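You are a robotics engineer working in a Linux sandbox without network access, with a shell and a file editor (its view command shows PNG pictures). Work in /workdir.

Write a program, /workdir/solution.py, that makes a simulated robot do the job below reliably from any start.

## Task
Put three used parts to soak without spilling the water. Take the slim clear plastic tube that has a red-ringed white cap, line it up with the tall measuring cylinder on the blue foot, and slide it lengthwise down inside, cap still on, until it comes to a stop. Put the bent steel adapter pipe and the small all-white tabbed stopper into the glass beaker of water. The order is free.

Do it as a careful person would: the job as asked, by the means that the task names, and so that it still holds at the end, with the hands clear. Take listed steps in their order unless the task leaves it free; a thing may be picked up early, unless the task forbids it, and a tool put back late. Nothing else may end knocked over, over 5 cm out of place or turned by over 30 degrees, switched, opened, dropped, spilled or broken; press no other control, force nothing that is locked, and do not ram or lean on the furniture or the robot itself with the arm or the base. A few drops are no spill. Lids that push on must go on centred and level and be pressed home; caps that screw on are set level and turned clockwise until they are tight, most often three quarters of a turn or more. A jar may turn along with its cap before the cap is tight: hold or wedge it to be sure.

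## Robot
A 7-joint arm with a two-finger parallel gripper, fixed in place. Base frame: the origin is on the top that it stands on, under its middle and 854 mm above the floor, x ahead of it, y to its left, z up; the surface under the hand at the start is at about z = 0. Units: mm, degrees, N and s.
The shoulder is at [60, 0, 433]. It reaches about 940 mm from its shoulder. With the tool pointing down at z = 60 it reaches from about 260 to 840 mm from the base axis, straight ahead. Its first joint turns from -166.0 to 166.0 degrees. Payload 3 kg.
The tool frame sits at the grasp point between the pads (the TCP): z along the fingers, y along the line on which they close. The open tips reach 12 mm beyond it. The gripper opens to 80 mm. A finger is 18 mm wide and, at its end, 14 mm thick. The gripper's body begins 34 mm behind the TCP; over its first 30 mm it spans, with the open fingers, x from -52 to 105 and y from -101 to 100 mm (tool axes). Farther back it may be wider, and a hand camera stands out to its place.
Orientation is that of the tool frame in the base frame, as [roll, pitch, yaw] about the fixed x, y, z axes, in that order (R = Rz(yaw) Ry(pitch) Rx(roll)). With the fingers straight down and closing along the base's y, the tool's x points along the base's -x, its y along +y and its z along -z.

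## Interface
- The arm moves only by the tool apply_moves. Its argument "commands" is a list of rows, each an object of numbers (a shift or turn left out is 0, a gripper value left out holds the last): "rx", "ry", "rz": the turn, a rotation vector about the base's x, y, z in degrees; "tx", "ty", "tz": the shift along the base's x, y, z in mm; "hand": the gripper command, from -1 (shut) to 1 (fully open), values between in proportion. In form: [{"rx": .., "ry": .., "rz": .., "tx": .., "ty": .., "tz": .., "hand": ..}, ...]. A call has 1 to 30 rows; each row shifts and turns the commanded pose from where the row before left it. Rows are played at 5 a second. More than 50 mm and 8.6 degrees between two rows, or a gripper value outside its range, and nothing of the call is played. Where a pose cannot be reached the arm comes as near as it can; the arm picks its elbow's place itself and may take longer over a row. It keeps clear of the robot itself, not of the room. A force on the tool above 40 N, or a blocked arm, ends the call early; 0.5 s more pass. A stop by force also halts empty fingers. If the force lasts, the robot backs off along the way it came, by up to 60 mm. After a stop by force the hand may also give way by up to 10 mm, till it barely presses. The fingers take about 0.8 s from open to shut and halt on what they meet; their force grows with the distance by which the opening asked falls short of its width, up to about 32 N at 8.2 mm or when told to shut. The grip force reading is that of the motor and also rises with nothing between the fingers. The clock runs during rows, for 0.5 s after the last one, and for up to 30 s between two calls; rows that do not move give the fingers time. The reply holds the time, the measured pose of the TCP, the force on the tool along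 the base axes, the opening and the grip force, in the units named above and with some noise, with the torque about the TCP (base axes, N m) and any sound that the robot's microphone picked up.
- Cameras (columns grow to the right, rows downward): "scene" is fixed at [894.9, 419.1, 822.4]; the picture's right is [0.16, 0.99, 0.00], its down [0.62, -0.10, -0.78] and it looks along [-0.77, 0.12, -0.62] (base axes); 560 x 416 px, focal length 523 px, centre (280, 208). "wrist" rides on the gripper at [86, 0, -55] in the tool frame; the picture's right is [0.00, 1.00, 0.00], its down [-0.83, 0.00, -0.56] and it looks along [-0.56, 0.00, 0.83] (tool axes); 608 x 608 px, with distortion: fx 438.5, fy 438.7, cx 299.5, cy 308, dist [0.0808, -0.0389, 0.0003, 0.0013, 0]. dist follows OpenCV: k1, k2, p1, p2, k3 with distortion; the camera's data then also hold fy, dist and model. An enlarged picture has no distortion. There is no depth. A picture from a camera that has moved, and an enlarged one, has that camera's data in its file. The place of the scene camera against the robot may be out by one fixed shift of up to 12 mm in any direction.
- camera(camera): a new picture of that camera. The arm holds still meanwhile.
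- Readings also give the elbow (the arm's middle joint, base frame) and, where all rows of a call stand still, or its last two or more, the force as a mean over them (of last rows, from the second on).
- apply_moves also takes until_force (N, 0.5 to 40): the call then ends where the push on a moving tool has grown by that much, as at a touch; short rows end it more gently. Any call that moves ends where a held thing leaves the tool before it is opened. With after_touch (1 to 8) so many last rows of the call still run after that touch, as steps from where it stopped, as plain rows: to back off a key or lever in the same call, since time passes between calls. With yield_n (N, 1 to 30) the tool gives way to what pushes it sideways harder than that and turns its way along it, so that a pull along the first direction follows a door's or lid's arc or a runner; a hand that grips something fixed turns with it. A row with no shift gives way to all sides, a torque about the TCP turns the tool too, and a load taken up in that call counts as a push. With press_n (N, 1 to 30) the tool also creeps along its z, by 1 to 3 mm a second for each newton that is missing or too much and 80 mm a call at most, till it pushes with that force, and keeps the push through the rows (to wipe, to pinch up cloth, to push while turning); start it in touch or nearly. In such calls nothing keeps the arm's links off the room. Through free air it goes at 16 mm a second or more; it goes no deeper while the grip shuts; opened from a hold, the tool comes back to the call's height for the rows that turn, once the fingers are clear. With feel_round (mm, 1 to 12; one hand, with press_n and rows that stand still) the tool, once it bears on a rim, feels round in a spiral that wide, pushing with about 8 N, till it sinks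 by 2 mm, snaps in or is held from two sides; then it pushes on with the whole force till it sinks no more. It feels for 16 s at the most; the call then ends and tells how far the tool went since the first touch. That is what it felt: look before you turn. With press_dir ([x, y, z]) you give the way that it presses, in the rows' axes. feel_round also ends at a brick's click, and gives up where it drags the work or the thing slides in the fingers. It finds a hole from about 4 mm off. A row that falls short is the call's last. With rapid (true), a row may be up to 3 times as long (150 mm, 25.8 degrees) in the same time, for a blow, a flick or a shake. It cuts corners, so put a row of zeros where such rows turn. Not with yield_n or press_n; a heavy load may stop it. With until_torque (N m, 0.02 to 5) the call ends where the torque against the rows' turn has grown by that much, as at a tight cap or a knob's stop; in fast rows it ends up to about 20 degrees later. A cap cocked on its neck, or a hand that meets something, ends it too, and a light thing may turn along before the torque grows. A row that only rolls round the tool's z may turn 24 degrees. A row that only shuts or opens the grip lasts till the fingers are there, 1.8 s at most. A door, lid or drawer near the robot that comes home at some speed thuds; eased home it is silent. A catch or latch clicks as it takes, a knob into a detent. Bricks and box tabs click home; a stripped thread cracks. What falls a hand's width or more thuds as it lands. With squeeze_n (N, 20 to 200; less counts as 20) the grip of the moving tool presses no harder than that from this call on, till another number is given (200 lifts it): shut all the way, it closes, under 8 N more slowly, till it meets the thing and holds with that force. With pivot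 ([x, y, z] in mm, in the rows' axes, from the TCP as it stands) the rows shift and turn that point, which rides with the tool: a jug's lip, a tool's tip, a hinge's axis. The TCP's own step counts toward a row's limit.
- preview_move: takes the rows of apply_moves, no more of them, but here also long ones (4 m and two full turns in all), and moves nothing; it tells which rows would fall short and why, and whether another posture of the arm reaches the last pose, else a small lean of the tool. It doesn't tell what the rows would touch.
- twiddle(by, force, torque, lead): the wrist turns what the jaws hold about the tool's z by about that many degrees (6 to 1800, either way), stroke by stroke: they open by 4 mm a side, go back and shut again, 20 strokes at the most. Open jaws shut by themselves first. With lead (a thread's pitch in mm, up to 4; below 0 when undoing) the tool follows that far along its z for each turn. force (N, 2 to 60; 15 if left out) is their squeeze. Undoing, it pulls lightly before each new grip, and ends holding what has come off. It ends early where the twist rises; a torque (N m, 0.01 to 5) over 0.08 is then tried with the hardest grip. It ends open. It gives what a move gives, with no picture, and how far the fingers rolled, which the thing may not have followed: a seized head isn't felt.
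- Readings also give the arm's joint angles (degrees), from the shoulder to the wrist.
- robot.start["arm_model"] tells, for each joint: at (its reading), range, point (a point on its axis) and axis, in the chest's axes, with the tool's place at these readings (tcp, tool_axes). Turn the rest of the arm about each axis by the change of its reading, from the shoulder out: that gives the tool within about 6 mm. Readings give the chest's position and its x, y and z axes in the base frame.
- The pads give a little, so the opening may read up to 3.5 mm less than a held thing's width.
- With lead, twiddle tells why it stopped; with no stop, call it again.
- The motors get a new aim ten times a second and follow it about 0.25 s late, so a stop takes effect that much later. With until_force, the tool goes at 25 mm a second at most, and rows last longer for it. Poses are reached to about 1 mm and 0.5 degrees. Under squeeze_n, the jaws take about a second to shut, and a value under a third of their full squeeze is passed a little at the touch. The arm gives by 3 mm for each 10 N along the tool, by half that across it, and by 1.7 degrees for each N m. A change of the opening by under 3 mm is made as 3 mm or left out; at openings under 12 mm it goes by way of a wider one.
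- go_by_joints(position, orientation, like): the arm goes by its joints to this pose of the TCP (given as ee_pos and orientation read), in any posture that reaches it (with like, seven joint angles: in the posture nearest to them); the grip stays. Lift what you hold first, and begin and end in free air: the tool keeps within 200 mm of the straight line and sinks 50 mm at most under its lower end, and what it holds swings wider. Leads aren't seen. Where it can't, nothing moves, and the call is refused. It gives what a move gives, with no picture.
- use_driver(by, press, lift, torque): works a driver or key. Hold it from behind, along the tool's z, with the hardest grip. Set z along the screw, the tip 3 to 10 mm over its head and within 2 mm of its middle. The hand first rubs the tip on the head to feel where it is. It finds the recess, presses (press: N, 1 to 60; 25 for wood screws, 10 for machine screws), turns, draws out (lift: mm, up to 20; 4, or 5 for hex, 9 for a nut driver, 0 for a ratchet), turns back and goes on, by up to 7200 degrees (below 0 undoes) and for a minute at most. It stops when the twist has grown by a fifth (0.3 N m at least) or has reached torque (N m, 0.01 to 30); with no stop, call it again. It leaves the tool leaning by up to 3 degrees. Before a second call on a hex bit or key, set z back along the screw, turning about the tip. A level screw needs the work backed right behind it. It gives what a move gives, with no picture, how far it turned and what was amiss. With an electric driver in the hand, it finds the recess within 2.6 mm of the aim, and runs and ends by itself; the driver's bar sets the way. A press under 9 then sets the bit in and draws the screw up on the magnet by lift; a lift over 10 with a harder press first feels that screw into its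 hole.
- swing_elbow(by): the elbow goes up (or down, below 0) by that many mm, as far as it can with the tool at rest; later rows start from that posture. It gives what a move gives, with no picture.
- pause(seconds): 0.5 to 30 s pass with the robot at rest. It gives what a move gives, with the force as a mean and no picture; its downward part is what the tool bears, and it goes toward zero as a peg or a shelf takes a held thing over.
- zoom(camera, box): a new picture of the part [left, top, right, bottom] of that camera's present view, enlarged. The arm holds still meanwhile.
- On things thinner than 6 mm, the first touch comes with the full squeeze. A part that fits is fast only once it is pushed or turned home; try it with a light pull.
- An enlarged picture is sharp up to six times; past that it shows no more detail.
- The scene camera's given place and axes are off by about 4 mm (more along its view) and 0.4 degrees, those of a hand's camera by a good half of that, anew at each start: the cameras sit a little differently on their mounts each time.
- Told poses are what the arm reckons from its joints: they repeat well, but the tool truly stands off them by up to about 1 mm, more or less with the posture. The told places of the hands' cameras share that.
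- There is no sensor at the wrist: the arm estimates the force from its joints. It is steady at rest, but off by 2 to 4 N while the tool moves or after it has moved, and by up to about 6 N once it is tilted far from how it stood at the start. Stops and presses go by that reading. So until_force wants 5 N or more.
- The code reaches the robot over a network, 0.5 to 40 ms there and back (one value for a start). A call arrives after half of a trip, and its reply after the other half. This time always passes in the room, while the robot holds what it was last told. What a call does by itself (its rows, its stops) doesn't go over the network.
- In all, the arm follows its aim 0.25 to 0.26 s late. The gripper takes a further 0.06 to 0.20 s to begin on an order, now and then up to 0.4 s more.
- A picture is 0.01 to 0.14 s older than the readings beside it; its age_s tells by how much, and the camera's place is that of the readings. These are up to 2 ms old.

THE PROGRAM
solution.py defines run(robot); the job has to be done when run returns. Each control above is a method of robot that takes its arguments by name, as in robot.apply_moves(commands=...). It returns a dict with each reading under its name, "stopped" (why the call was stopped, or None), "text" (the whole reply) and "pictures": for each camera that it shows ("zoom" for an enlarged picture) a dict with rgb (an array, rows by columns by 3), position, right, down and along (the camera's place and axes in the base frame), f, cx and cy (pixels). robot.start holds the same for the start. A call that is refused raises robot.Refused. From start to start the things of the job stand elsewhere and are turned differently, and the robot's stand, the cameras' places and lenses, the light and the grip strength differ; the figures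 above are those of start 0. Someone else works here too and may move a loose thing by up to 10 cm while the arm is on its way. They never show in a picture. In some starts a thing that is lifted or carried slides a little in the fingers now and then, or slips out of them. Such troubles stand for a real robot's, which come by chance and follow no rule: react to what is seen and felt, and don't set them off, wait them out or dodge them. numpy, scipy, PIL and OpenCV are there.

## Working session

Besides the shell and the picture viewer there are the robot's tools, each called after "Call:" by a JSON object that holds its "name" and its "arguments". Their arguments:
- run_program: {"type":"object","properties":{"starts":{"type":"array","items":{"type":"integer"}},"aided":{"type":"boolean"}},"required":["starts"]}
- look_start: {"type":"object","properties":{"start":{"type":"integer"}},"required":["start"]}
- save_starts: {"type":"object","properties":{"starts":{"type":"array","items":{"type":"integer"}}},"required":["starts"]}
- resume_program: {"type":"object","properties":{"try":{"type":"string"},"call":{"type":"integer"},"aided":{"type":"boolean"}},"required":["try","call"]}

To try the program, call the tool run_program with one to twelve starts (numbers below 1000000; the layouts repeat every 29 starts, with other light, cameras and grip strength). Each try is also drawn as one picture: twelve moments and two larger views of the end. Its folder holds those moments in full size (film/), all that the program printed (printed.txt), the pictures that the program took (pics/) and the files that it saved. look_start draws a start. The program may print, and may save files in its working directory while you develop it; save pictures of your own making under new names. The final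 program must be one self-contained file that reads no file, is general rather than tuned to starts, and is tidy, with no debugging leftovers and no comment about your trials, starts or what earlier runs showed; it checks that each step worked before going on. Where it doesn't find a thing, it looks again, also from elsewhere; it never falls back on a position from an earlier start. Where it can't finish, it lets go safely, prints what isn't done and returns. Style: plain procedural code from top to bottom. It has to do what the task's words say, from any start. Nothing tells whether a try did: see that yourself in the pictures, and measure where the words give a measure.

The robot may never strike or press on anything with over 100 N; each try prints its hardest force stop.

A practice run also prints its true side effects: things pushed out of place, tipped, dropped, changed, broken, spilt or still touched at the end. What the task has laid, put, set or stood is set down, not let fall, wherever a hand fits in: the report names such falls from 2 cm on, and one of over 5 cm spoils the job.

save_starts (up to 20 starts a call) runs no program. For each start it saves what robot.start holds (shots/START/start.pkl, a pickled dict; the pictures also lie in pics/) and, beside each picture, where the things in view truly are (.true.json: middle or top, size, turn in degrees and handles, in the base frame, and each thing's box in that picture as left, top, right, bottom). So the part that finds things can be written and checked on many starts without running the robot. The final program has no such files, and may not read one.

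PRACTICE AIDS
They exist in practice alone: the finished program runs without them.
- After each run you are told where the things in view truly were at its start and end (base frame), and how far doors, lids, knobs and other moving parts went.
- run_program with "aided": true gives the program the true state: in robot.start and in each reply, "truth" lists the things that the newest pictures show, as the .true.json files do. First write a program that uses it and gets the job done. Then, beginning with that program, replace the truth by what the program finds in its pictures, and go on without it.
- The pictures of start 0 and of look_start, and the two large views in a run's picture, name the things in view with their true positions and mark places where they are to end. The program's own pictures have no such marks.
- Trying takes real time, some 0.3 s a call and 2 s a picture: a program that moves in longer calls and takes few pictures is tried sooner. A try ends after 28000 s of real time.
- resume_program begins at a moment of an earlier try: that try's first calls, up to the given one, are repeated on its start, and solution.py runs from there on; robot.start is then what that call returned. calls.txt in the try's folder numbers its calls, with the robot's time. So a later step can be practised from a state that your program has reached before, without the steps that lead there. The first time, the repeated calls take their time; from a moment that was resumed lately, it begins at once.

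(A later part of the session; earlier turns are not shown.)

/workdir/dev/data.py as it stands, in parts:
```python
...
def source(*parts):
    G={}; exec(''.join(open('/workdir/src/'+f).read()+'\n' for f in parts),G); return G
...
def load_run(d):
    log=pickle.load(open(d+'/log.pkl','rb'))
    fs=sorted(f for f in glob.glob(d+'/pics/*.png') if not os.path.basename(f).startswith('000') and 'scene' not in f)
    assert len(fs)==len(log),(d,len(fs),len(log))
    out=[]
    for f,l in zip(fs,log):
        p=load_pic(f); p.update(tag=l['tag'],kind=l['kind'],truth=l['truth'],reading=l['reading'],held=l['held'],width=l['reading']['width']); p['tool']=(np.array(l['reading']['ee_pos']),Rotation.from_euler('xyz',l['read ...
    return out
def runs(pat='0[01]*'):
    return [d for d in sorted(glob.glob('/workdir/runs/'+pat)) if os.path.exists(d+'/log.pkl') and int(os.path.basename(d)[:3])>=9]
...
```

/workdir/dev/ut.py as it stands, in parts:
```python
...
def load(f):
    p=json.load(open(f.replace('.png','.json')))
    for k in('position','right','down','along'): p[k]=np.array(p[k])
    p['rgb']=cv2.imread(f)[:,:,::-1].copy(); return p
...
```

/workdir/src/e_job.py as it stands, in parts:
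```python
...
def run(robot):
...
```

```bash
cd /workdir; cat dev/stub.py dev/stub2.py dev/data.py dev/e_coarse.py dev/e_fine.py
```

```text
import pickle, time
LOG={'pics':[],'truth':{}, 'rel':None}
NAMES={'plastic reservoir tube':'tube','measuring cylinder':'cylinder','white tabbed stopper':'stopper','lab beaker':'beaker','bent steel adapter':'adapter','red-ringed cap':'cap'}
_call=call
def call(control,**a):
    q0=np.round(state['reading']['joint angles']); r=_call(control,**a)
    if control=='swing_elbow': note('  swing',q0,np.round(r['joint angles']))
    for t in r.get('truth',[]):
        n=NAMES.get(t['name'])
        if not n: continue
        o=LOG['truth'].get(n); h=state['held'] and state['held']['name']
        if o and n!=h and n!='cap' and not(n in('stopper','adapter') and 20<o['centre'][2] and t['centre'][2]>20) and np.linalg.norm(np.array(o['centre'])-t['centre'])>2.5:
            print('  MOVED',n,o['centre'],o['yaw'],'->',t['centre'],t['yaw'],t['tilt'],'t',state['reading']['t'],control,'tool',state['reading']['ee_pos'])
        if n==h and 'ee_pos' in r:
            p,R=tool_pose(); rel=R.T@(np.array(t['centre'])-p)
            if LOG['rel'] is not None and LOG['rel'][0] is state['held'] and np.linalg.norm(rel-LOG['rel'][1])>2: print('  SLID',n,LOG['rel'][1].round(1),rel.round(1),'t',r['t'],r['ee_pos'],'w',r['width'],'tilt',t['tilt'])
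            LOG['rel']=(state['held'],rel)
        LOG['truth'][n]=t
    if r.get('stopped') and 'as much as was asked' not in r['stopped'] and r['stopped']!='touch': print('  stop',r['t'],r['ee_pos'],r['ft_force'],r['width'],r['stopped'][:90])
    if control=='preview_move' and 'short' in r['text']: note('  preview',r['text'][:150])
    for k,p in r.get('pictures',{}).items():
        LOG['pics'].append(dict(kind=k,tag=LOG.get('tag'),pos=list(p['position']),f=p['f'],truth=dict(LOG['truth']),reading={a:state['reading'][a] for a in('ee_pos','orientation','width','t')},held=state['held'] and dict(state['held'])))
        pickle.dump(LOG['pics'],open('log.pkl','wb'))
    return r
def true_thing(n):
    t=LOG['truth'].get(n)
    if not t: return None
    c=np.array(t['centre']); A=turn(UP,t['yaw']-180)
    if n in RIMS: return {'at':at_height(c,LEVELS[n]),'axes':np.eye(3)}
    if n=='stopper': return {'at':at_height(c,8),'axes':np.eye(3)}
    if n=='tube': return {'at':c+A@[0,65,0],'axes':frame(UP,A@[0,-1.,0])}
    return {'at':at_height(c+A@[17.4,-3.5,0],3),'axes':frame(UP,A@[0,1.,0])}
def note(*a):
    with open('notes.txt','a') as f: print(*a,file=f)
def survey():
    LOG['tag']='survey'
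    sweep([10,32,55,78,100],620,560)
    refresh()
def refresh():
    for n in ('tube','adapter','stopper','beaker','cylinder'):
        if n not in state['done'] and not(state['held'] and state['held']['name']==n) and true_thing(n): state['things'][n]=true_thing(n)
def locate(name):
    LOG['tag']='locate '+name
    refresh(); th=state['things'][name]
    pt=th['at'] if name in RIMS else balls_of(name,th)[:,:3].mean(0)
    pic=go_and_look(pt); refresh()
    th=state['things'][name]; pt=th['at'] if name in RIMS else balls_of(name,th)[:,:3].mean(0)
    enlarge(pic,pt,{'tube':85,'adapter':70,'stopper':40,'beaker':60,'cylinder':35}[name])
def confirm(name):
    LOG['tag']='confirm '+name; take_picture(); return true_thing(name)
def clutter(name,th): return 0
def measure_held():
    LOG['tag']='held '+state['held']['name']; take_picture()
def arrived(name):
    v='cylinder' if name=='tube' else 'beaker'
    LOG['tag']='arrived '+name
    pic=go_and_look(state['things'][v]['at']); enlarge(pic,state['things'][v]['at'],60)
    t=LOG['truth'][name]; note('arrived',name,t['centre'],t['tilt'],t['foot_top_z'],'t',state['reading']['t'])
    return np.linalg.norm((t['centre']-state['things'][v]['at'])[:2])<35
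_fir=first_in_reach
def first_in_reach(plans):
    p=_fir(plans)
    if p and len(p['poses'])>1: note('  plan',LOG.get('tag'),'cost',round(p['cost']),'gap',round(p['gap']),'end',p['poses'][-1][0].round(),'z',p['poses'][-1][1][:,2].round(2),'h',round(p['route'][1][0][2]),'q',np.round(state['reading']['joint angles']))
    return p
import sys,glob,json,pickle,time,os,numpy as np,cv2
from scipy.spatial.transform import Rotation
np.set_printoptions(precision=2,suppress=True,linewidth=200)
def source(*parts):
    G={}; exec(''.join(open('/workdir/src/'+f).read()+'\n' for f in parts),G); return G
def load_pic(f):
    p=json.load(open(f.replace('.png','.json')))
    for k in('position','right','down','along'): p[k]=np.array(p[k],float)
    p['rgb']=cv2.imread(f)[:,:,::-1].copy(); p['file']=f
    if 'dist' in p:
        K=np.array([[p['f'],0,p['cx']],[0,p.get('fy',p['f']),p['cy']],[0,0,1]]); K2=K.copy(); K2[1,1]=p['f']
        p['rgb']=cv2.remap(p['rgb'],*cv2.initUndistortRectifyMap(K,np.array(p['dist'],float),None,K2,p['rgb'].shape[1::-1],cv2.CV_32FC1),cv2.INTER_CUBIC,borderMode=cv2.BORDER_REPLICATE)
    return p
def load_run(d):
    log=pickle.load(open(d+'/log.pkl','rb'))
    fs=sorted(f for f in glob.glob(d+'/pics/*.png') if not os.path.basename(f).startswith('000') and 'scene' not in f)
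    assert len(fs)==len(log),(d,len(fs),len(log))
    out=[]
    for f,l in zip(fs,log):
        p=load_pic(f); p.update(tag=l['tag'],kind=l['kind'],truth=l['truth'],reading=l['reading'],held=l['held'],width=l['reading']['width']); p['tool']=(np.array(l['reading']['ee_pos']),Rotation.from_euler('xyz',l['reading']['orientation'],degrees=True).as_matrix()); out.append(p)
    return out
def runs(pat='0[01]*'):
    return [d for d in sorted(glob.glob('/workdir/runs/'+pat)) if os.path.exists(d+'/log.pkl') and int(os.path.basename(d)[:3])>=9]
def true_thing(G,truth,n):
    t=truth.get(n)
    if not t: return None
    c=np.array(t['centre']); A=G['turn'](G['UP'],t['yaw']-180); UP=G['UP']
    if n in G['RIMS'] or n=='stopper': return {'at':G['at_height'](c,G['LEVELS'][n]),'axes':np.eye(3)}
    if n=='tube': return {'at':c+A@[0,65,0],'axes':G['frame'](UP,A@[0,-1.,0])}
    return {'at':G['at_height'](c+A@[17.4,-3.5,0],3),'axes':G['frame'](UP,A@[0,1.,0])}
def err(G,name,th,tr):
    a=lambda t:np.degrees(np.arctan2(t['axes'][1,0],t['axes'][0,0]))
    d=(th['at']-tr['at'])[:2]
    return f"{th['score']:.2f}[{d[0]:.1f},{d[1]:.1f}"+(f",{(a(th)-a(tr)+180)%360-180:.0f}d{'' if th['axes'][2,2]*tr['axes'][2,2]>0 else 'M'}" if name in('tube','adapter') else '')+']'
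def pmap(f,items):
    import multiprocessing as mp
    cv2.setNumThreads(1)
    with mp.Pool(2) as p:
        for r in p.imap(f,items):
            if r: print(r,flush=True)
import sys; sys.path.insert(0,'/workdir/dev')
from data import *
G=source('a_head.py','b_arm.py','c_cam.py','d_cal.py','d_match.py')
def f(d):
    ps=[p for p in load_run(d) if p['tag']=='survey']; G['state']['mount']=np.zeros(6); G['calibrate'](ps); out=d[-9:]; t=time.time()
    for n in sys.argv[2].split(','):
        c=G['candidates'](n,ps,G['SHOULDER']+450*G['heading'](52),560,2.0,count=3)
        tr=true_thing(G,ps[-1]['truth'],'cylinder' if n=='foot' else n)
        ok=[np.linalg.norm((x['at']-tr['at'])[:2])<12 for x in c]
        fa=c[ok.index(False)]
        out+=f" | {n[:3]} "+(err(G,n,c[ok.index(True)],tr) if any(ok) else 'MISS')+f" {'' if ok[0] else '!!'}f{fa['score']:.2f}"+(str(fa['at'][:2].round()) if fa['score']>.7*c[0]['score'] else '')
    return out+f' {time.time()-t:.0f}s'
pmap(f,runs(sys.argv[1]))
import sys; sys.path.insert(0,'/workdir/dev')
from data import *
G=source('a_head.py','b_arm.py','c_cam.py','d_cal.py','d_match.py')
def f(d):
    al=load_run(d); ps=[p for p in al if p['tag']=='survey']; G['state']['mount']=np.zeros(6)
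    if not os.environ.get('NOCAL'): G['calibrate'](ps)
    out=d[-9:]; t=time.time()
    for n in sys.argv[2].split(','):
        out+=' | '+n[:3]
        for p in [p for p in al if p['tag']=='locate '+n and p['kind']=='zoom'][:2 if n=='beaker' else 1]:
            tr=true_thing(G,p['truth'],n); out+=' '+err(G,n,G['refine'](n,p,tr),tr)
    return out+f' {time.time()-t:.0f}s'
pmap(f,runs(sys.argv[1]))
```

```bash
cd /workdir; ls runs; cat dev/mont.py; cat dev/mockall.sh; cat dev/mock.py; cat dev/stub2.py
```

```text
002_start1
004_start4
005_start4
006_start14
007_start14
007_start24
008_start17
009_start0
009_start1
009_start17
009_start3
010_start35
010_start41
010_start44
010_start55
011_start100
011_start101
011_start103
011_start105
011_start106
011_start107
011_start108
011_start109
011_start110
011_start112
import sys,cv2,numpy as np
out=sys.argv[1]; cols=int(sys.argv[2]); size=int(sys.argv[3]); fs=sys.argv[4:]
ims=[]
for f in fs:
    im=cv2.imread(f); s=size/max(im.shape[:2]); im=cv2.resize(im,None,fx=s,fy=s,interpolation=cv2.INTER_AREA if s<1 else cv2.INTER_CUBIC)
    c=np.zeros((size,size,3),np.uint8); c[:im.shape[0],:im.shape[1]]=im[:size,:size]
    cv2.putText(c,'/'.join(f.split('/')[-3::2])[:40],(3,12),0,.4,(0,255,255),1); ims.append(c)
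while len(ims)%cols: ims.append(np.zeros_like(ims[0]))
cv2.imwrite(out,np.vstack([np.hstack(ims[i:i+cols]) for i in range(0,len(ims),cols)]))
export OMP_NUM_THREADS=1
F=src/a_head.py,src/b_arm.py,src/c_cam.py,src/e_job.py,dev/stub.py,dev/stub2.py
python3 dev/mock.py $F $(seq 0 14) > /tmp/m1.txt 2>&1 &  python3 dev/mock.py $F $(seq 15 28) > /tmp/m2.txt 2>&1; wait
cat /tmp/m1.txt /tmp/m2.txt | cut -c1-150 | tr '\n' ' ' | sed 's/=== /\n/g'
import sys,pickle,json,time,numpy as np
src=''.join(open('/workdir/'+f).read()+'\n' for f in sys.argv[1].split(','))
import os; os.chdir('/tmp')
for i in map(int,sys.argv[2:]):
    G={}; exec(src,G); s=pickle.load(open(f'/workdir/shots/{i}/start.pkl','rb')); st=G['state']
    truth=list({t['name']:t for c in('scene','wrist') for t in json.load(open(f'/workdir/shots/{i}/pics/000_{c}.true.json'))['things'] if t['name'] in G['NAMES']}.values())
    if os.environ.get('V'): G['note']=print
    class R:
        start=s; q=np.array([s['joint angles']]); w=80.; pose=None
        def rep(self):
            p,Rm,_,_=G['forward'](self.q)
            h=st['held']
            if h:
                t=[t for t in truth if G['NAMES'][t['name']]==h['name']][0]
                if getattr(self,'rel',(None,))[0] is not h: self.rel=(h,Rm[0].T@(t['centre']-p[0]),Rm[0].T@G['turn'](G['UP'],t['yaw']))
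                t['centre']=(p[0]+Rm[0]@self.rel[1]).round(1).tolist(); A=Rm[0]@self.rel[2]; t['yaw']=np.degrees(np.arctan2(A[1,0],A[0,0]))
            return {'ee_pos':p[0].round(1).tolist(),'orientation':G['Rotation'].from_matrix(Rm[0]).as_euler('xyz',degrees=True),'joint angles':list(self.q[0]),'width':self.w,'stopped':None,'t':0,'ft_force':0,'truth':[dict(t) for t in truth],'pictures':{}}
        def apply_moves(self,commands,**k):
            self.rep(); p,Rm,_,_=G['forward'](self.q)
            for r in commands:
                if 'hand' in r: self.w=(r['hand']+1)*40 or (30. if self.rep()['ee_pos'][2]>200 else 14.); continue
                p=p+[r['tx'],r['ty'],r['tz']]; Rm=G['Rotation'].from_rotvec([r['rx'],r['ry'],r['rz']],degrees=True).as_matrix()@Rm
                self.q,m=G['solve_joints'](self.q,p,Rm)
            r=self.rep()
            if k.get('until_force')==6: r['stopped']='touch'
            return r
        def preview_move(self,commands): return {'text':'ok'}
        def pause(self,seconds): return self.rep()
        def swing_elbow(self,by):
            p,Rm,P,_=G['forward'](self.q); qs=[self.q]
            for _ in range(40):
                q=qs[-1].copy(); q[0,2]-=np.clip(q[0,2],-3,3); q,m=G['solve_joints'](q,p,Rm)
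                if m[0]<.5: qs.append(q)
            z=G['forward'](np.vstack(qs))[2][:,3,2]
            if z.max()-z[0]>8: self.q=qs[np.argmax(z>z.max()-5)]
            return self.rep()
    G['take_picture']=lambda:None; G['enlarge']=lambda *a:None
    print('=== start',i); t=time.time()
    import warnings; warnings.simplefilter('ignore')
    G['run'](R()); print('time',round(time.time()-t,1))
def survey():
    LOG['tag']='survey'
    sweep([10,32,55,78,100],620,560)
    refresh()
def refresh():
    for n in ('tube','adapter','stopper','beaker','cylinder'):
        if n not in state['done'] and not(state['held'] and state['held']['name']==n) and true_thing(n): state['things'][n]=true_thing(n)
def locate(name):
    LOG['tag']='locate '+name
    refresh(); th=state['things'][name]
    pt=th['at'] if name in RIMS else balls_of(name,th)[:,:3].mean(0)
    pic=go_and_look(pt); refresh()
    th=state['things'][name]; pt=th['at'] if name in RIMS else balls_of(name,th)[:,:3].mean(0)
    enlarge(pic,pt,{'tube':85,'adapter':70,'stopper':40,'beaker':60,'cylinder':35}[name])
def confirm(name):
    LOG['tag']='confirm '+name; take_picture(); return true_thing(name)
def clutter(name,th): return 0
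def measure_held():
    LOG['tag']='held '+state['held']['name']; take_picture()
def arrived(name):
    v='cylinder' if name=='tube' else 'beaker'
    LOG['tag']='arrived '+name
    pic=go_and_look(state['things'][v]['at']); enlarge(pic,state['things'][v]['at'],60)
    t=LOG['truth'][name]; note('arrived',name,t['centre'],t['tilt'],t['foot_top_z'],'t',state['reading']['t'])
    return np.linalg.norm((t['centre']-state['things'][v]['at'])[:2])<35
_fir=first_in_reach
def first_in_reach(plans):
    p=_fir(plans)
    if p and len(p['poses'])>1: note('  plan',LOG.get('tag'),'cost',round(p['cost']),'gap',round(p['gap']),'end',p['poses'][-1][0].round(),'z',p['poses'][-1][1][:,2].round(2),'h',round(p['route'][1][0][2]),'q',np.round(state['reading']['joint angles']))
    return p
```

View /workdir/start0/pics/000_scene.png

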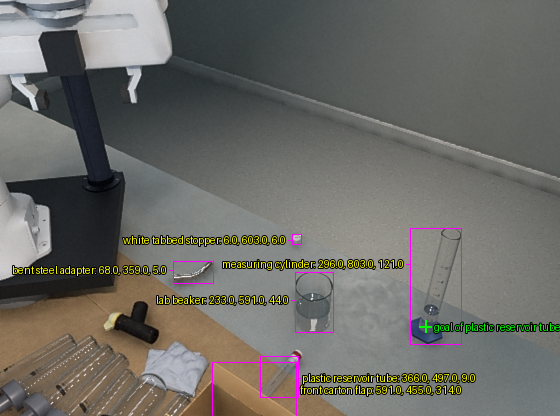

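```bash
cd /workdir; cat > dev/tagged.py <<'EOF'
import sys; sys.path.insert(0,'/workdir/dev')
import pickle,glob,os,subprocess
out,cols,size,pat,tag,kind=sys.argv[1:7]; idx=int(sys.argv[7]) if len(sys.argv)>7 else None
sel=[]
for d in sorted(glob.glob('/workdir/runs/'+pat)):
    if not os.path.exists(d+'/log.pkl') or int(os.path.basename(d)[:3])<9: continue
    log=pickle.load(open(d+'/log.pkl','rb'))
    fs=sorted(f for f in glob.glob(d+'/pics/*.png') if not os.path.basename(f).startswith('000') and 'scene' not in f)
    m=[f for f,l in zip(fs,log) if l['tag']==tag and l['kind']==kind]
    if idx is None: sel+=m
    elif m: sel.append(m[idx] if -len(m)<=idx<len(m) else m[-1])
subprocess.run(['python3','/workdir/dev/mont.py',out,cols,size]+sel)
print(len(sel))
EOF
python3 dev/tagged.py /tmp/a.png 3 500 '009_start17' survey wrist; python3 dev/tagged.py /tmp/b.png 4 400 '011*' 'held tube' wrist 0
```

```text
5
9
```

View /tmp/a.png

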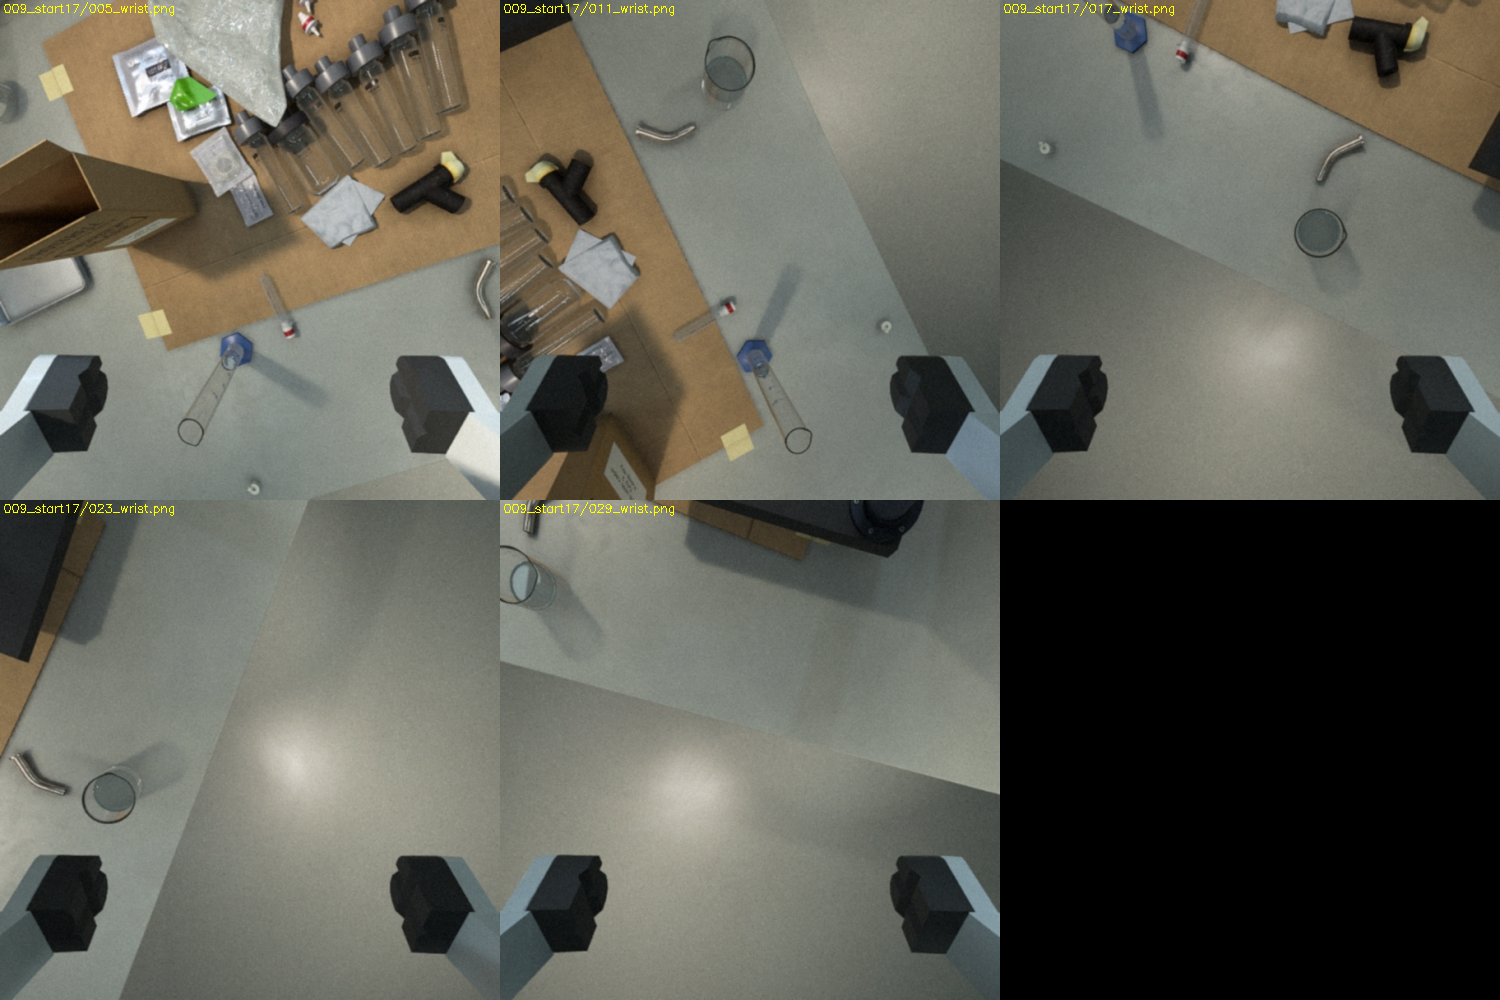

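View /tmp/b.png

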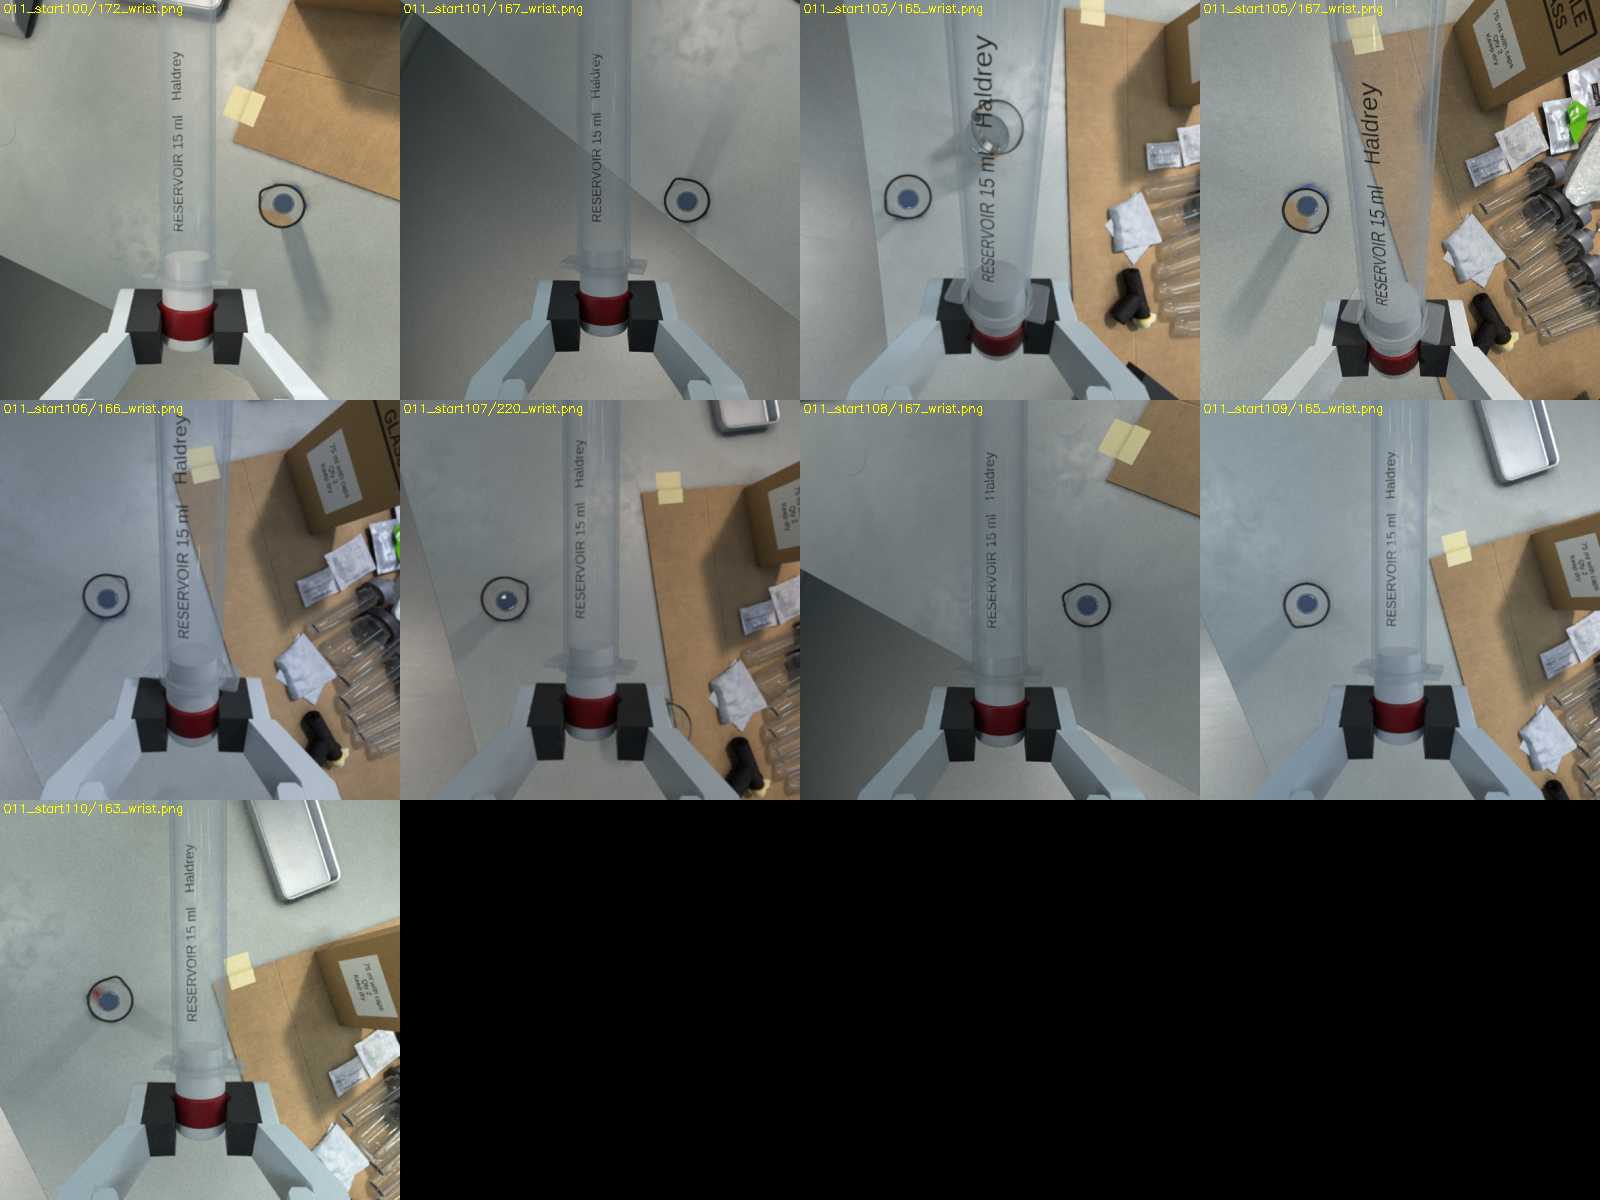

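```bash
cd /workdir; python3 dev/tagged.py /tmp/a1.png 9 180 '0*' 'arrived stopper' zoom 0; python3 dev/tagged.py /tmp/a2.png 9 180 '0*' 'arrived adapter' zoom 0;  python3 dev/tagged.py /tmp/a3.png 9 180 '0*' 'arrived tube' zoom 0; python3 -c "
import cv2,numpy as np
cv2.imwrite('/tmp/a.png',np.vstack([cv2.imread(f'/tmp/a{i}.png') for i in (1,2,3)]))"; for n in stopper adapter tube; do python3 dev/tagged.py /tmp/c_$n.png 8 200 '011*' "confirm $n" wrist; done;  python3 -c "
import cv2,numpy as np
cv2.imwrite('/tmp/b.png',np.vstack([cv2.imread(f'/tmp/c_{i}.png') for i in ('stopper','adapter','tube')]))"
```

```text
18
18
17
10
10
16
```

View /tmp/a.png

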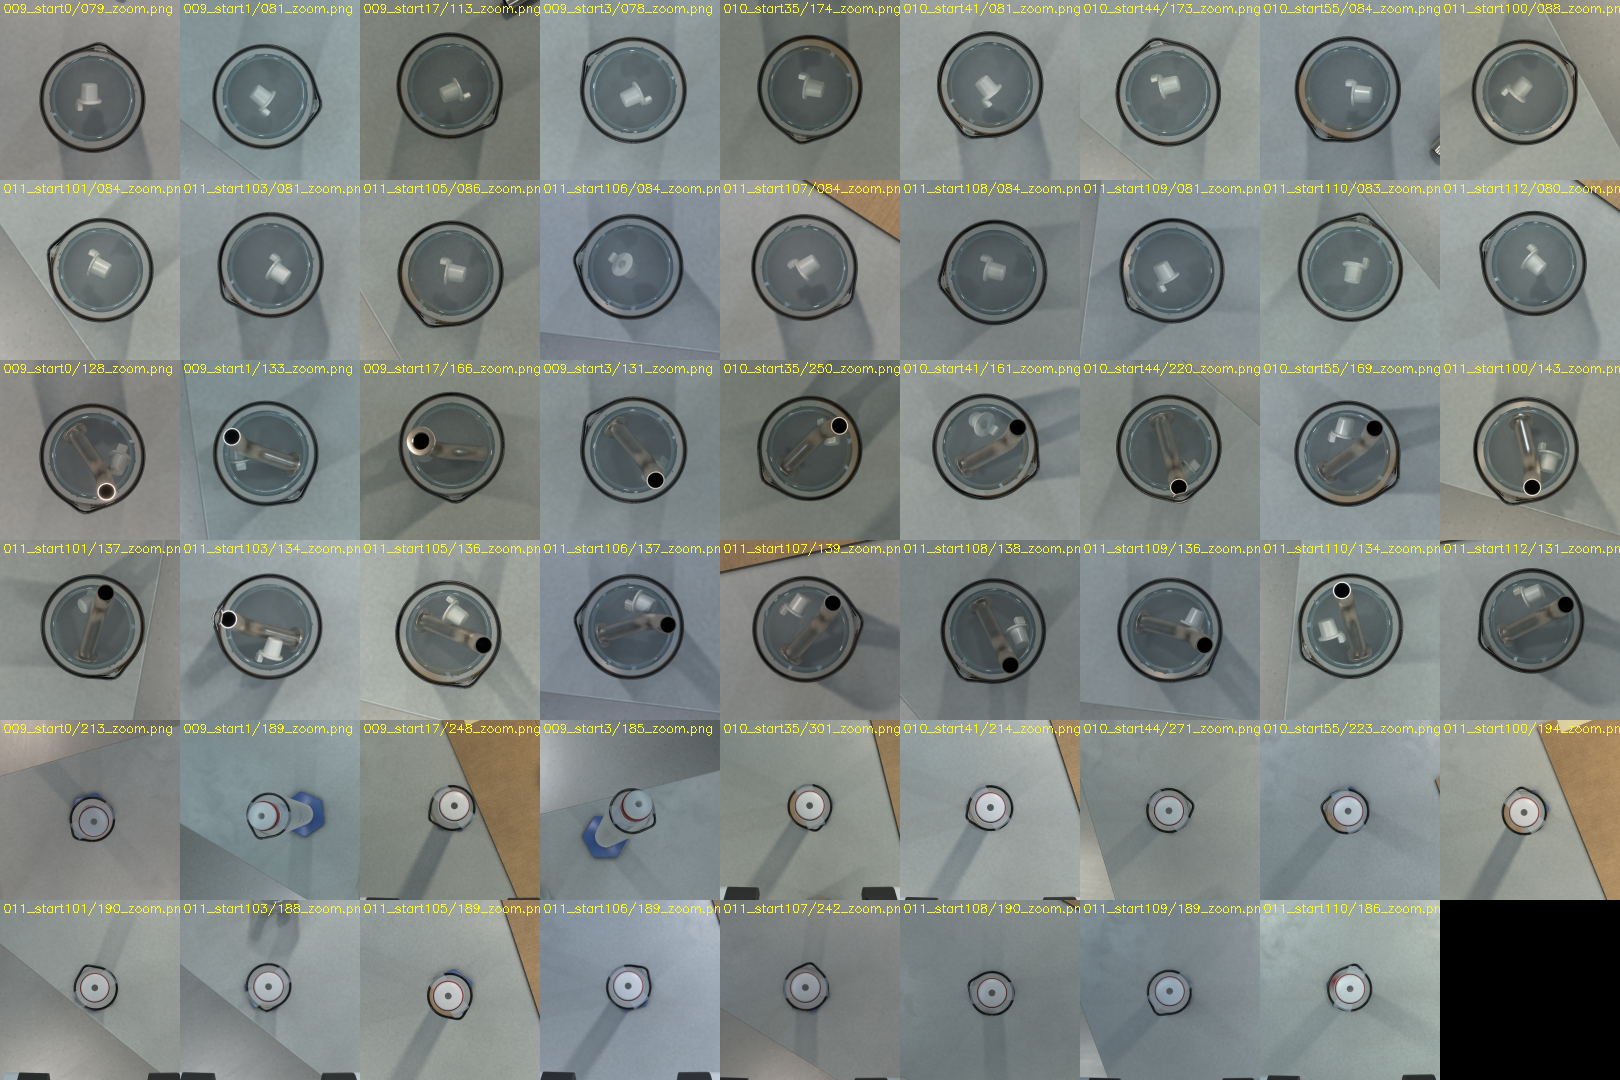

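View /tmp/b.png

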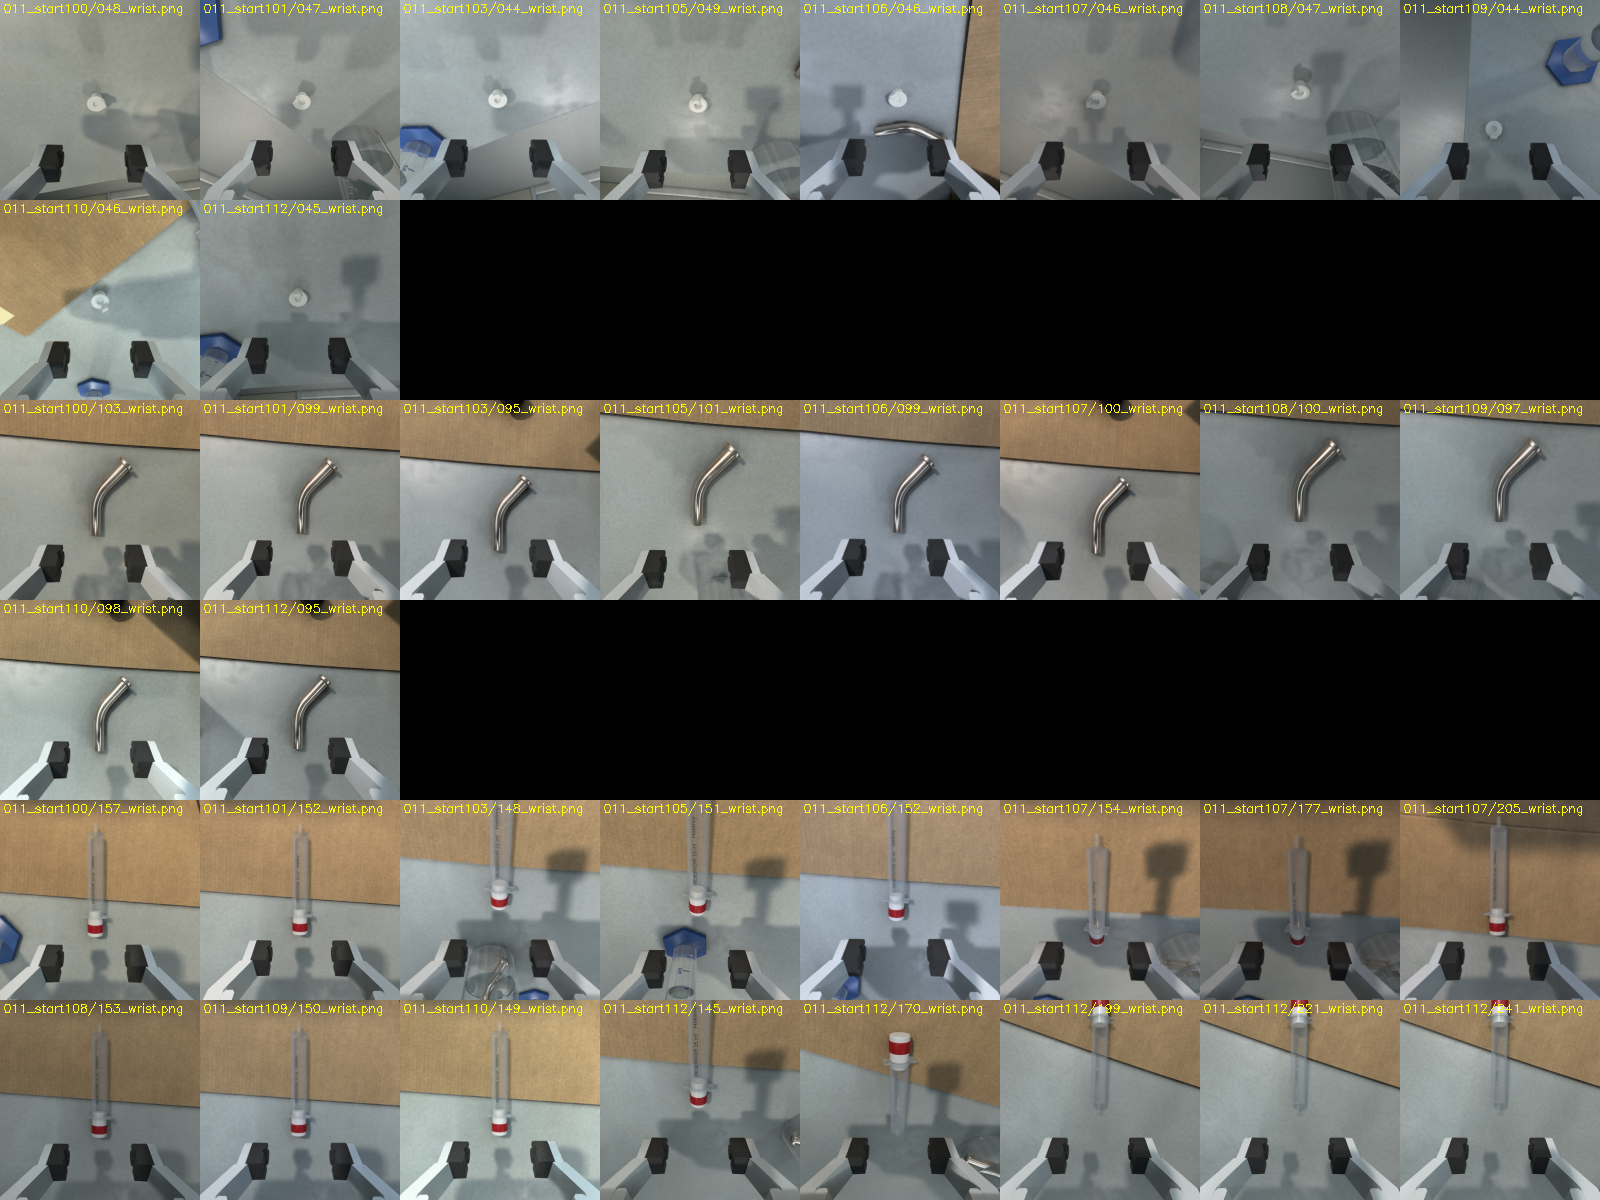

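```bash
cd /workdir; cat > dev/t4.py <<'EOF'
import sys; sys.path.insert(0,'/workdir/dev')
from data import *
G=source('a_head.py','b_arm.py','c_cam.py','d_cal.py','d_match.py')
rows=[]
for d in runs('011*')[:8]:
    al=load_run(d); G['state']['mount']=np.zeros(6); G['calibrate']([p for p in al if p['tag']=='survey'])
    ims=[]
    for p in [p for p in al if p['tag']=='held tube'][:2]:
        c=np.array(p['truth']['tube']['centre']); k=np.array(p['truth']['cap']['centre']); ax=(c-k)/np.linalg.norm(c-k)
        P,R=p['tool']; h=p['held']
        ring=c-65*ax
        print(d[-8:],'mount',G['state']['mount'],'ring',R.T@(ring-P),'dir',R.T@ax,'| believed',h['at'],h['axes'][:,0])
        A=np.column_stack([ax,G['unit'](R[:,1]-ax*(ax@R[:,1]))])
        rgb,seen=G['flatten'](p,ring+55*ax,A,45,0.2)
        ims.append(rgb[155:296].astype(np.uint8))
    rows.append(np.hstack(ims))
im=np.vstack(rows).astype(np.float32)
for r in range(len(rows)):
    for y in (70-45,70+45): im[r*141+y,::451][:]=0; im[r*141+y,:12]=(255,0,0); im[r*141+y,445:457]=(255,0,0); im[r*141+y,-12:]=(255,0,0)
cv2.imwrite('/tmp/a.png',np.clip((im[:,:,::-1]-60)*2,0,255))
EOF
python3 dev/t4.py
```

```text
start100 mount [ 3.16 -0.3  -0.03 -0.05 -0.01 -0.1 ] ring [ 1.7  -0.37  5.1 ] dir [0.88 0.   0.48] | believed [2.12 0.   4.56] [0.87 0.   0.5 ]
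start100 mount [ 3.16 -0.3  -0.03 -0.05 -0.01 -0.1 ] ring [ 1.68 -0.59  4.54] dir [0.88 0.   0.48] | believed [2.12 0.   4.56] [0.87 0.   0.5 ]
start101 mount [-1.68  1.42  0.01  0.1  -0.37 -0.01] ring [ 2.42 -0.02  4.73] dir [ 0.87 -0.    0.5 ] | believed [1.97 0.   4.96] [0.86 0.01 0.5 ]
start101 mount [-1.68  1.42  0.01  0.1  -0.37 -0.01] ring [ 2.04 -0.26  5.07] dir [0.87 0.   0.5 ] | believed [1.97 0.   4.96] [0.86 0.01 0.5 ]
start103 mount [-0.29  3.15  0.28 -0.06  0.2  -0.18] ring [-1.21  0.04  0.43] dir [ 1.    0.01 -0.01] | believed [-0.44  0.    0.3 ] [ 1.  0. -0.]
start103 mount [-0.29  3.15  0.28 -0.06  0.2  -0.18] ring [-1.1  -0.2   0.36] dir [ 1.  0. -0.] | believed [-0.44  0.    0.3 ] [ 1.  0. -0.]
start105 mount [ 1.11 -2.78 -0.03  0.22 -0.11 -0.21] ring [-0.48 -0.2   0.92] dir [ 1.   -0.    0.01] | believed [-0.31  0.    1.3 ] [ 1. -0.  0.]
start105 mount [ 1.11 -2.78 -0.03  0.22 -0.11 -0.21] ring [-0.81 -0.11  1.29] dir [ 1.   -0.    0.01] | believed [-0.31  0.    1.3 ] [ 1. -0.  0.]
start106 mount [ 1.57  3.07 -0.04 -0.03  0.04 -0.12] ring [ 1.26 -0.13  3.17] dir [0.97 0.   0.25] | believed [1.94 0.   3.1 ] [0.97 0.01 0.26]
start106 mount [ 1.57  3.07 -0.04 -0.03  0.04 -0.12] ring [1.47 0.21 2.65] dir [0.97 0.   0.25] | believed [1.94 0.   3.1 ] [0.97 0.01 0.26]
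start107 mount [ 2.49  2.29 -0.23  0.02 -0.02 -0.18] ring [0.94 0.18 7.57] dir [0.86 0.01 0.51] | believed [0.11 0.   7.45] [ 0.87 -0.    0.5 ]
start107 mount [ 2.49  2.29 -0.23  0.02 -0.02 -0.18] ring [0.9  0.07 7.69] dir [ 0.87 -0.    0.5 ] | believed [0.11 0.   7.45] [ 0.87 -0.    0.5 ]
start108 mount [-0.32  0.12 -0.38  0.25 -0.14  0.01] ring [2.07 0.07 5.09] dir [ 0.87 -0.01  0.49] | believed [1.86 0.   5.11] [ 0.87 -0.    0.5 ]
start108 mount [-0.32  0.12 -0.38  0.25 -0.14  0.01] ring [1.54 0.16 5.57] dir [ 0.87 -0.    0.5 ] | believed [1.86 0.   5.11] [ 0.87 -0.    0.5 ]
start109 mount [ 0.19  0.85  0.18  0.13 -0.04 -0.15] ring [1.74 0.57 6.38] dir [0.87 0.01 0.49] | believed [1.62 0.   5.21] [ 0.87 -0.    0.5 ]
start109 mount [ 0.19  0.85  0.18  0.13 -0.04 -0.15] ring [ 1.22 -0.36  5.05] dir [ 0.86 -0.    0.5 ] | believed [1.62 0.   5.21] [ 0.87 -0.    0.5 ][ WARN:0@7.490] global loadsave.cpp:1063 imwrite_ Unsupported depth image for selected encoder is fallbacked to CV_8U.
```

View /tmp/a.png

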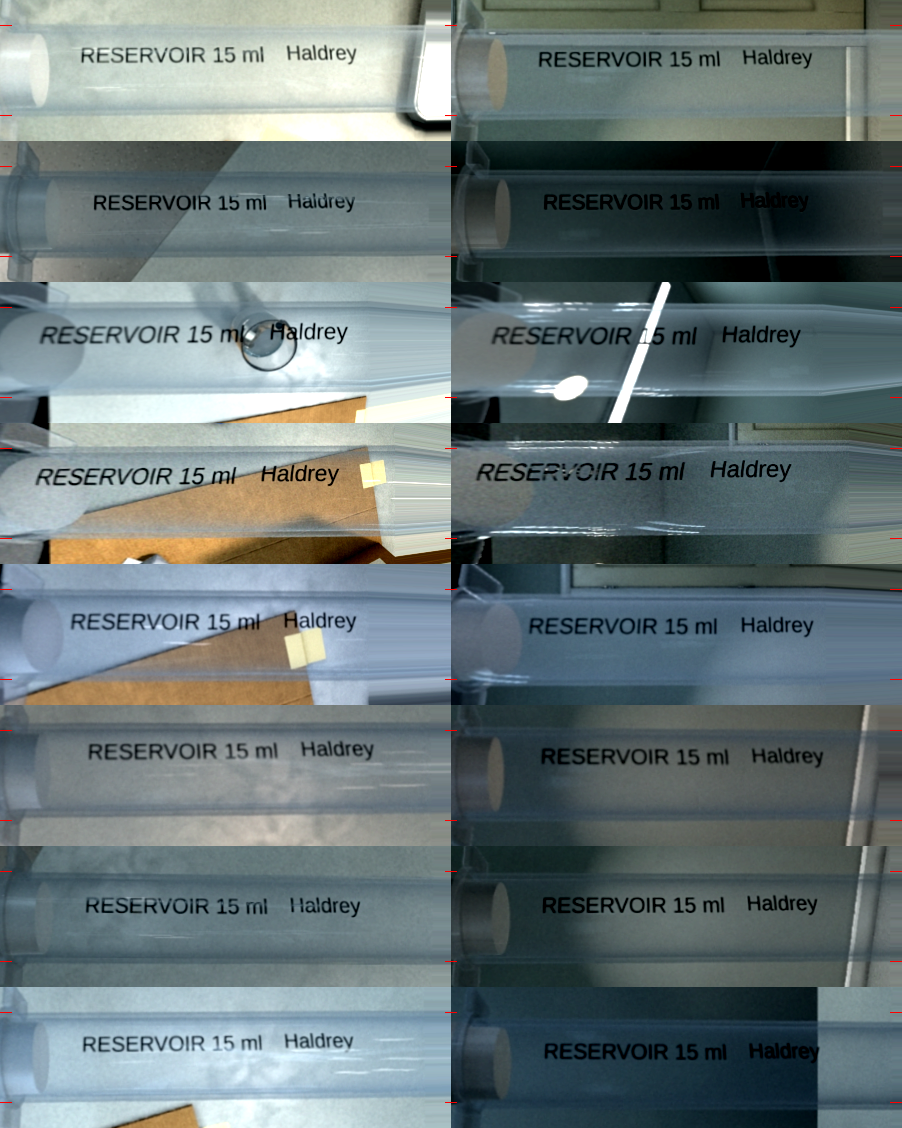

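```bash
cd /workdir; python3 dev/tagged.py /tmp/a1.png 6 260 '011*' 'held adapter' wrist 0; python3 dev/tagged.py /tmp/a2.png 6 260 '011*' 'held adapter' wrist 1;  python3 -c "
import cv2,numpy as np
cv2.imwrite('/tmp/a.png',np.vstack([cv2.imread(f'/tmp/a{i}.png') for i in (1,2)]))"; grep -h -E "SLID|MOVED" runs/0*/printed.txt | cut -c1-170
```

```text
10
10
  SLID stopper [-1.1 -0.1  5.3] [-0.8  0.2  7.9] t 54.3 [233.6, 591.4, 219.9] w 17.8 tilt 1
  MOVED stopper [232.0, 592.0, 83.0] 15.0 -> [232.0, 593.0, 32.0] 38.0 78 t 59.7 apply_moves tool [232.9, 591.0, 90.6]
  MOVED stopper [235.0, 595.0, 32.0] -133.0 -> [241.0, 611.0, 32.0] -124.0 116 t 105.6 apply_moves tool [231.4, 592.6, 105.0]
  MOVED adapter [227.0, 594.0, 66.0] 132.0 -> [231.0, 589.0, 42.0] -156.0 167 t 105.6 apply_moves tool [231.4, 592.6, 105.0]
  MOVED tube [401.0, 476.0, 12.0] -135.0 -> [401.0, 476.0, 9.0] -135.0 89 t 143.0 apply_moves tool [393.4, 483.6, 16.3]
  MOVED stopper [156.0, 707.0, 86.0] 65.0 -> [155.0, 708.0, 32.0] 97.0 83 t 65.9 apply_moves tool [156.0, 706.4, 88.6]
  MOVED stopper [155.0, 709.0, 31.0] -76.0 -> [143.0, 724.0, 29.0] -44.0 109 t 116.2 apply_moves tool [152.1, 705.4, 114.7]
  MOVED adapter [154.0, 700.0, 78.0] -119.0 -> [157.0, 707.0, 42.0] -66.0 167 t 116.2 apply_moves tool [152.1, 705.4, 114.7]
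  MOVED stopper [283.0, 373.0, 84.0] 108.0 -> [281.0, 373.0, 32.0] 133.0 84 t 97.8 apply_moves tool [283.0, 372.9, 89.9]
  MOVED stopper [280.0, 373.0, 31.0] -39.0 -> [277.0, 395.0, 26.0] -86.0 21 t 154.6 apply_moves tool [280.0, 374.9, 116.2]
  MOVED adapter [278.0, 369.0, 93.0] -96.0 -> [284.0, 374.0, 45.0] -63.0 55 t 154.6 apply_moves tool [280.0, 374.9, 116.2]
  MOVED stopper [230.0, 709.0, 83.0] -38.0 -> [231.0, 710.0, 33.0] -26.0 65 t 61.8 apply_moves tool [228.8, 707.4, 89.7]
  MOVED stopper [231.0, 710.0, 33.0] -26.0 -> [233.0, 709.0, 31.0] 162.0 101 t 63.3 apply_moves tool [227.6, 707.2, 126.9]
  MOVED stopper [233.0, 709.0, 31.0] 162.0 -> [248.0, 720.0, 27.0] -143.0 115 t 117.1 apply_moves tool [224.9, 708.9, 105.9]
  MOVED adapter [220.0, 709.0, 67.0] 135.0 -> [228.0, 708.0, 42.0] -148.0 168 t 117.1 apply_moves tool [224.9, 708.9, 105.9]
  MOVED adapter [68.0, 359.0, 5.0] -135.0 -> [70.0, 361.0, 5.0] -142.0 94 t 189.1 apply_moves tool [82.7, 355.1, 11.1]
  SLID stopper [ 0.1 -0.7  3.3] [ 4.4  1.  10. ] t 63.8 [306.7, 454.3, 123.0] w 16.7 tilt 25
  SLID stopper [-1.1 -0.3  4.3] [-1.3 -1.4  6.4] t 63.2 [336.4, 402.2, 88.4] w 17.1 tilt 20
  MOVED tube [434.0, 495.0, 10.0] -135.0 -> [437.0, 498.0, 10.0] -134.0 89 t 180.6 apply_moves tool [427.3, 502.3, 14.6]
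  SLID stopper [-0.3 -0.1  4.9] [-0.8  0.7  6.7] t 56.6 [134.5, 500.9, 361.5] w 18.2 tilt 37
  SLID tube [64.8 -0.1  0.4] [  5.7   1.8 248.9] t 144.1 [319.6, 542.9, 255.9] w 0.0 tilt 86
  MOVED tube [382.0, 572.0, 11.0] -122.0 -> [382.0, 573.0, 8.0] -121.0 87 t 173.9 apply_moves tool [391.7, 566.2, 13.1]
```

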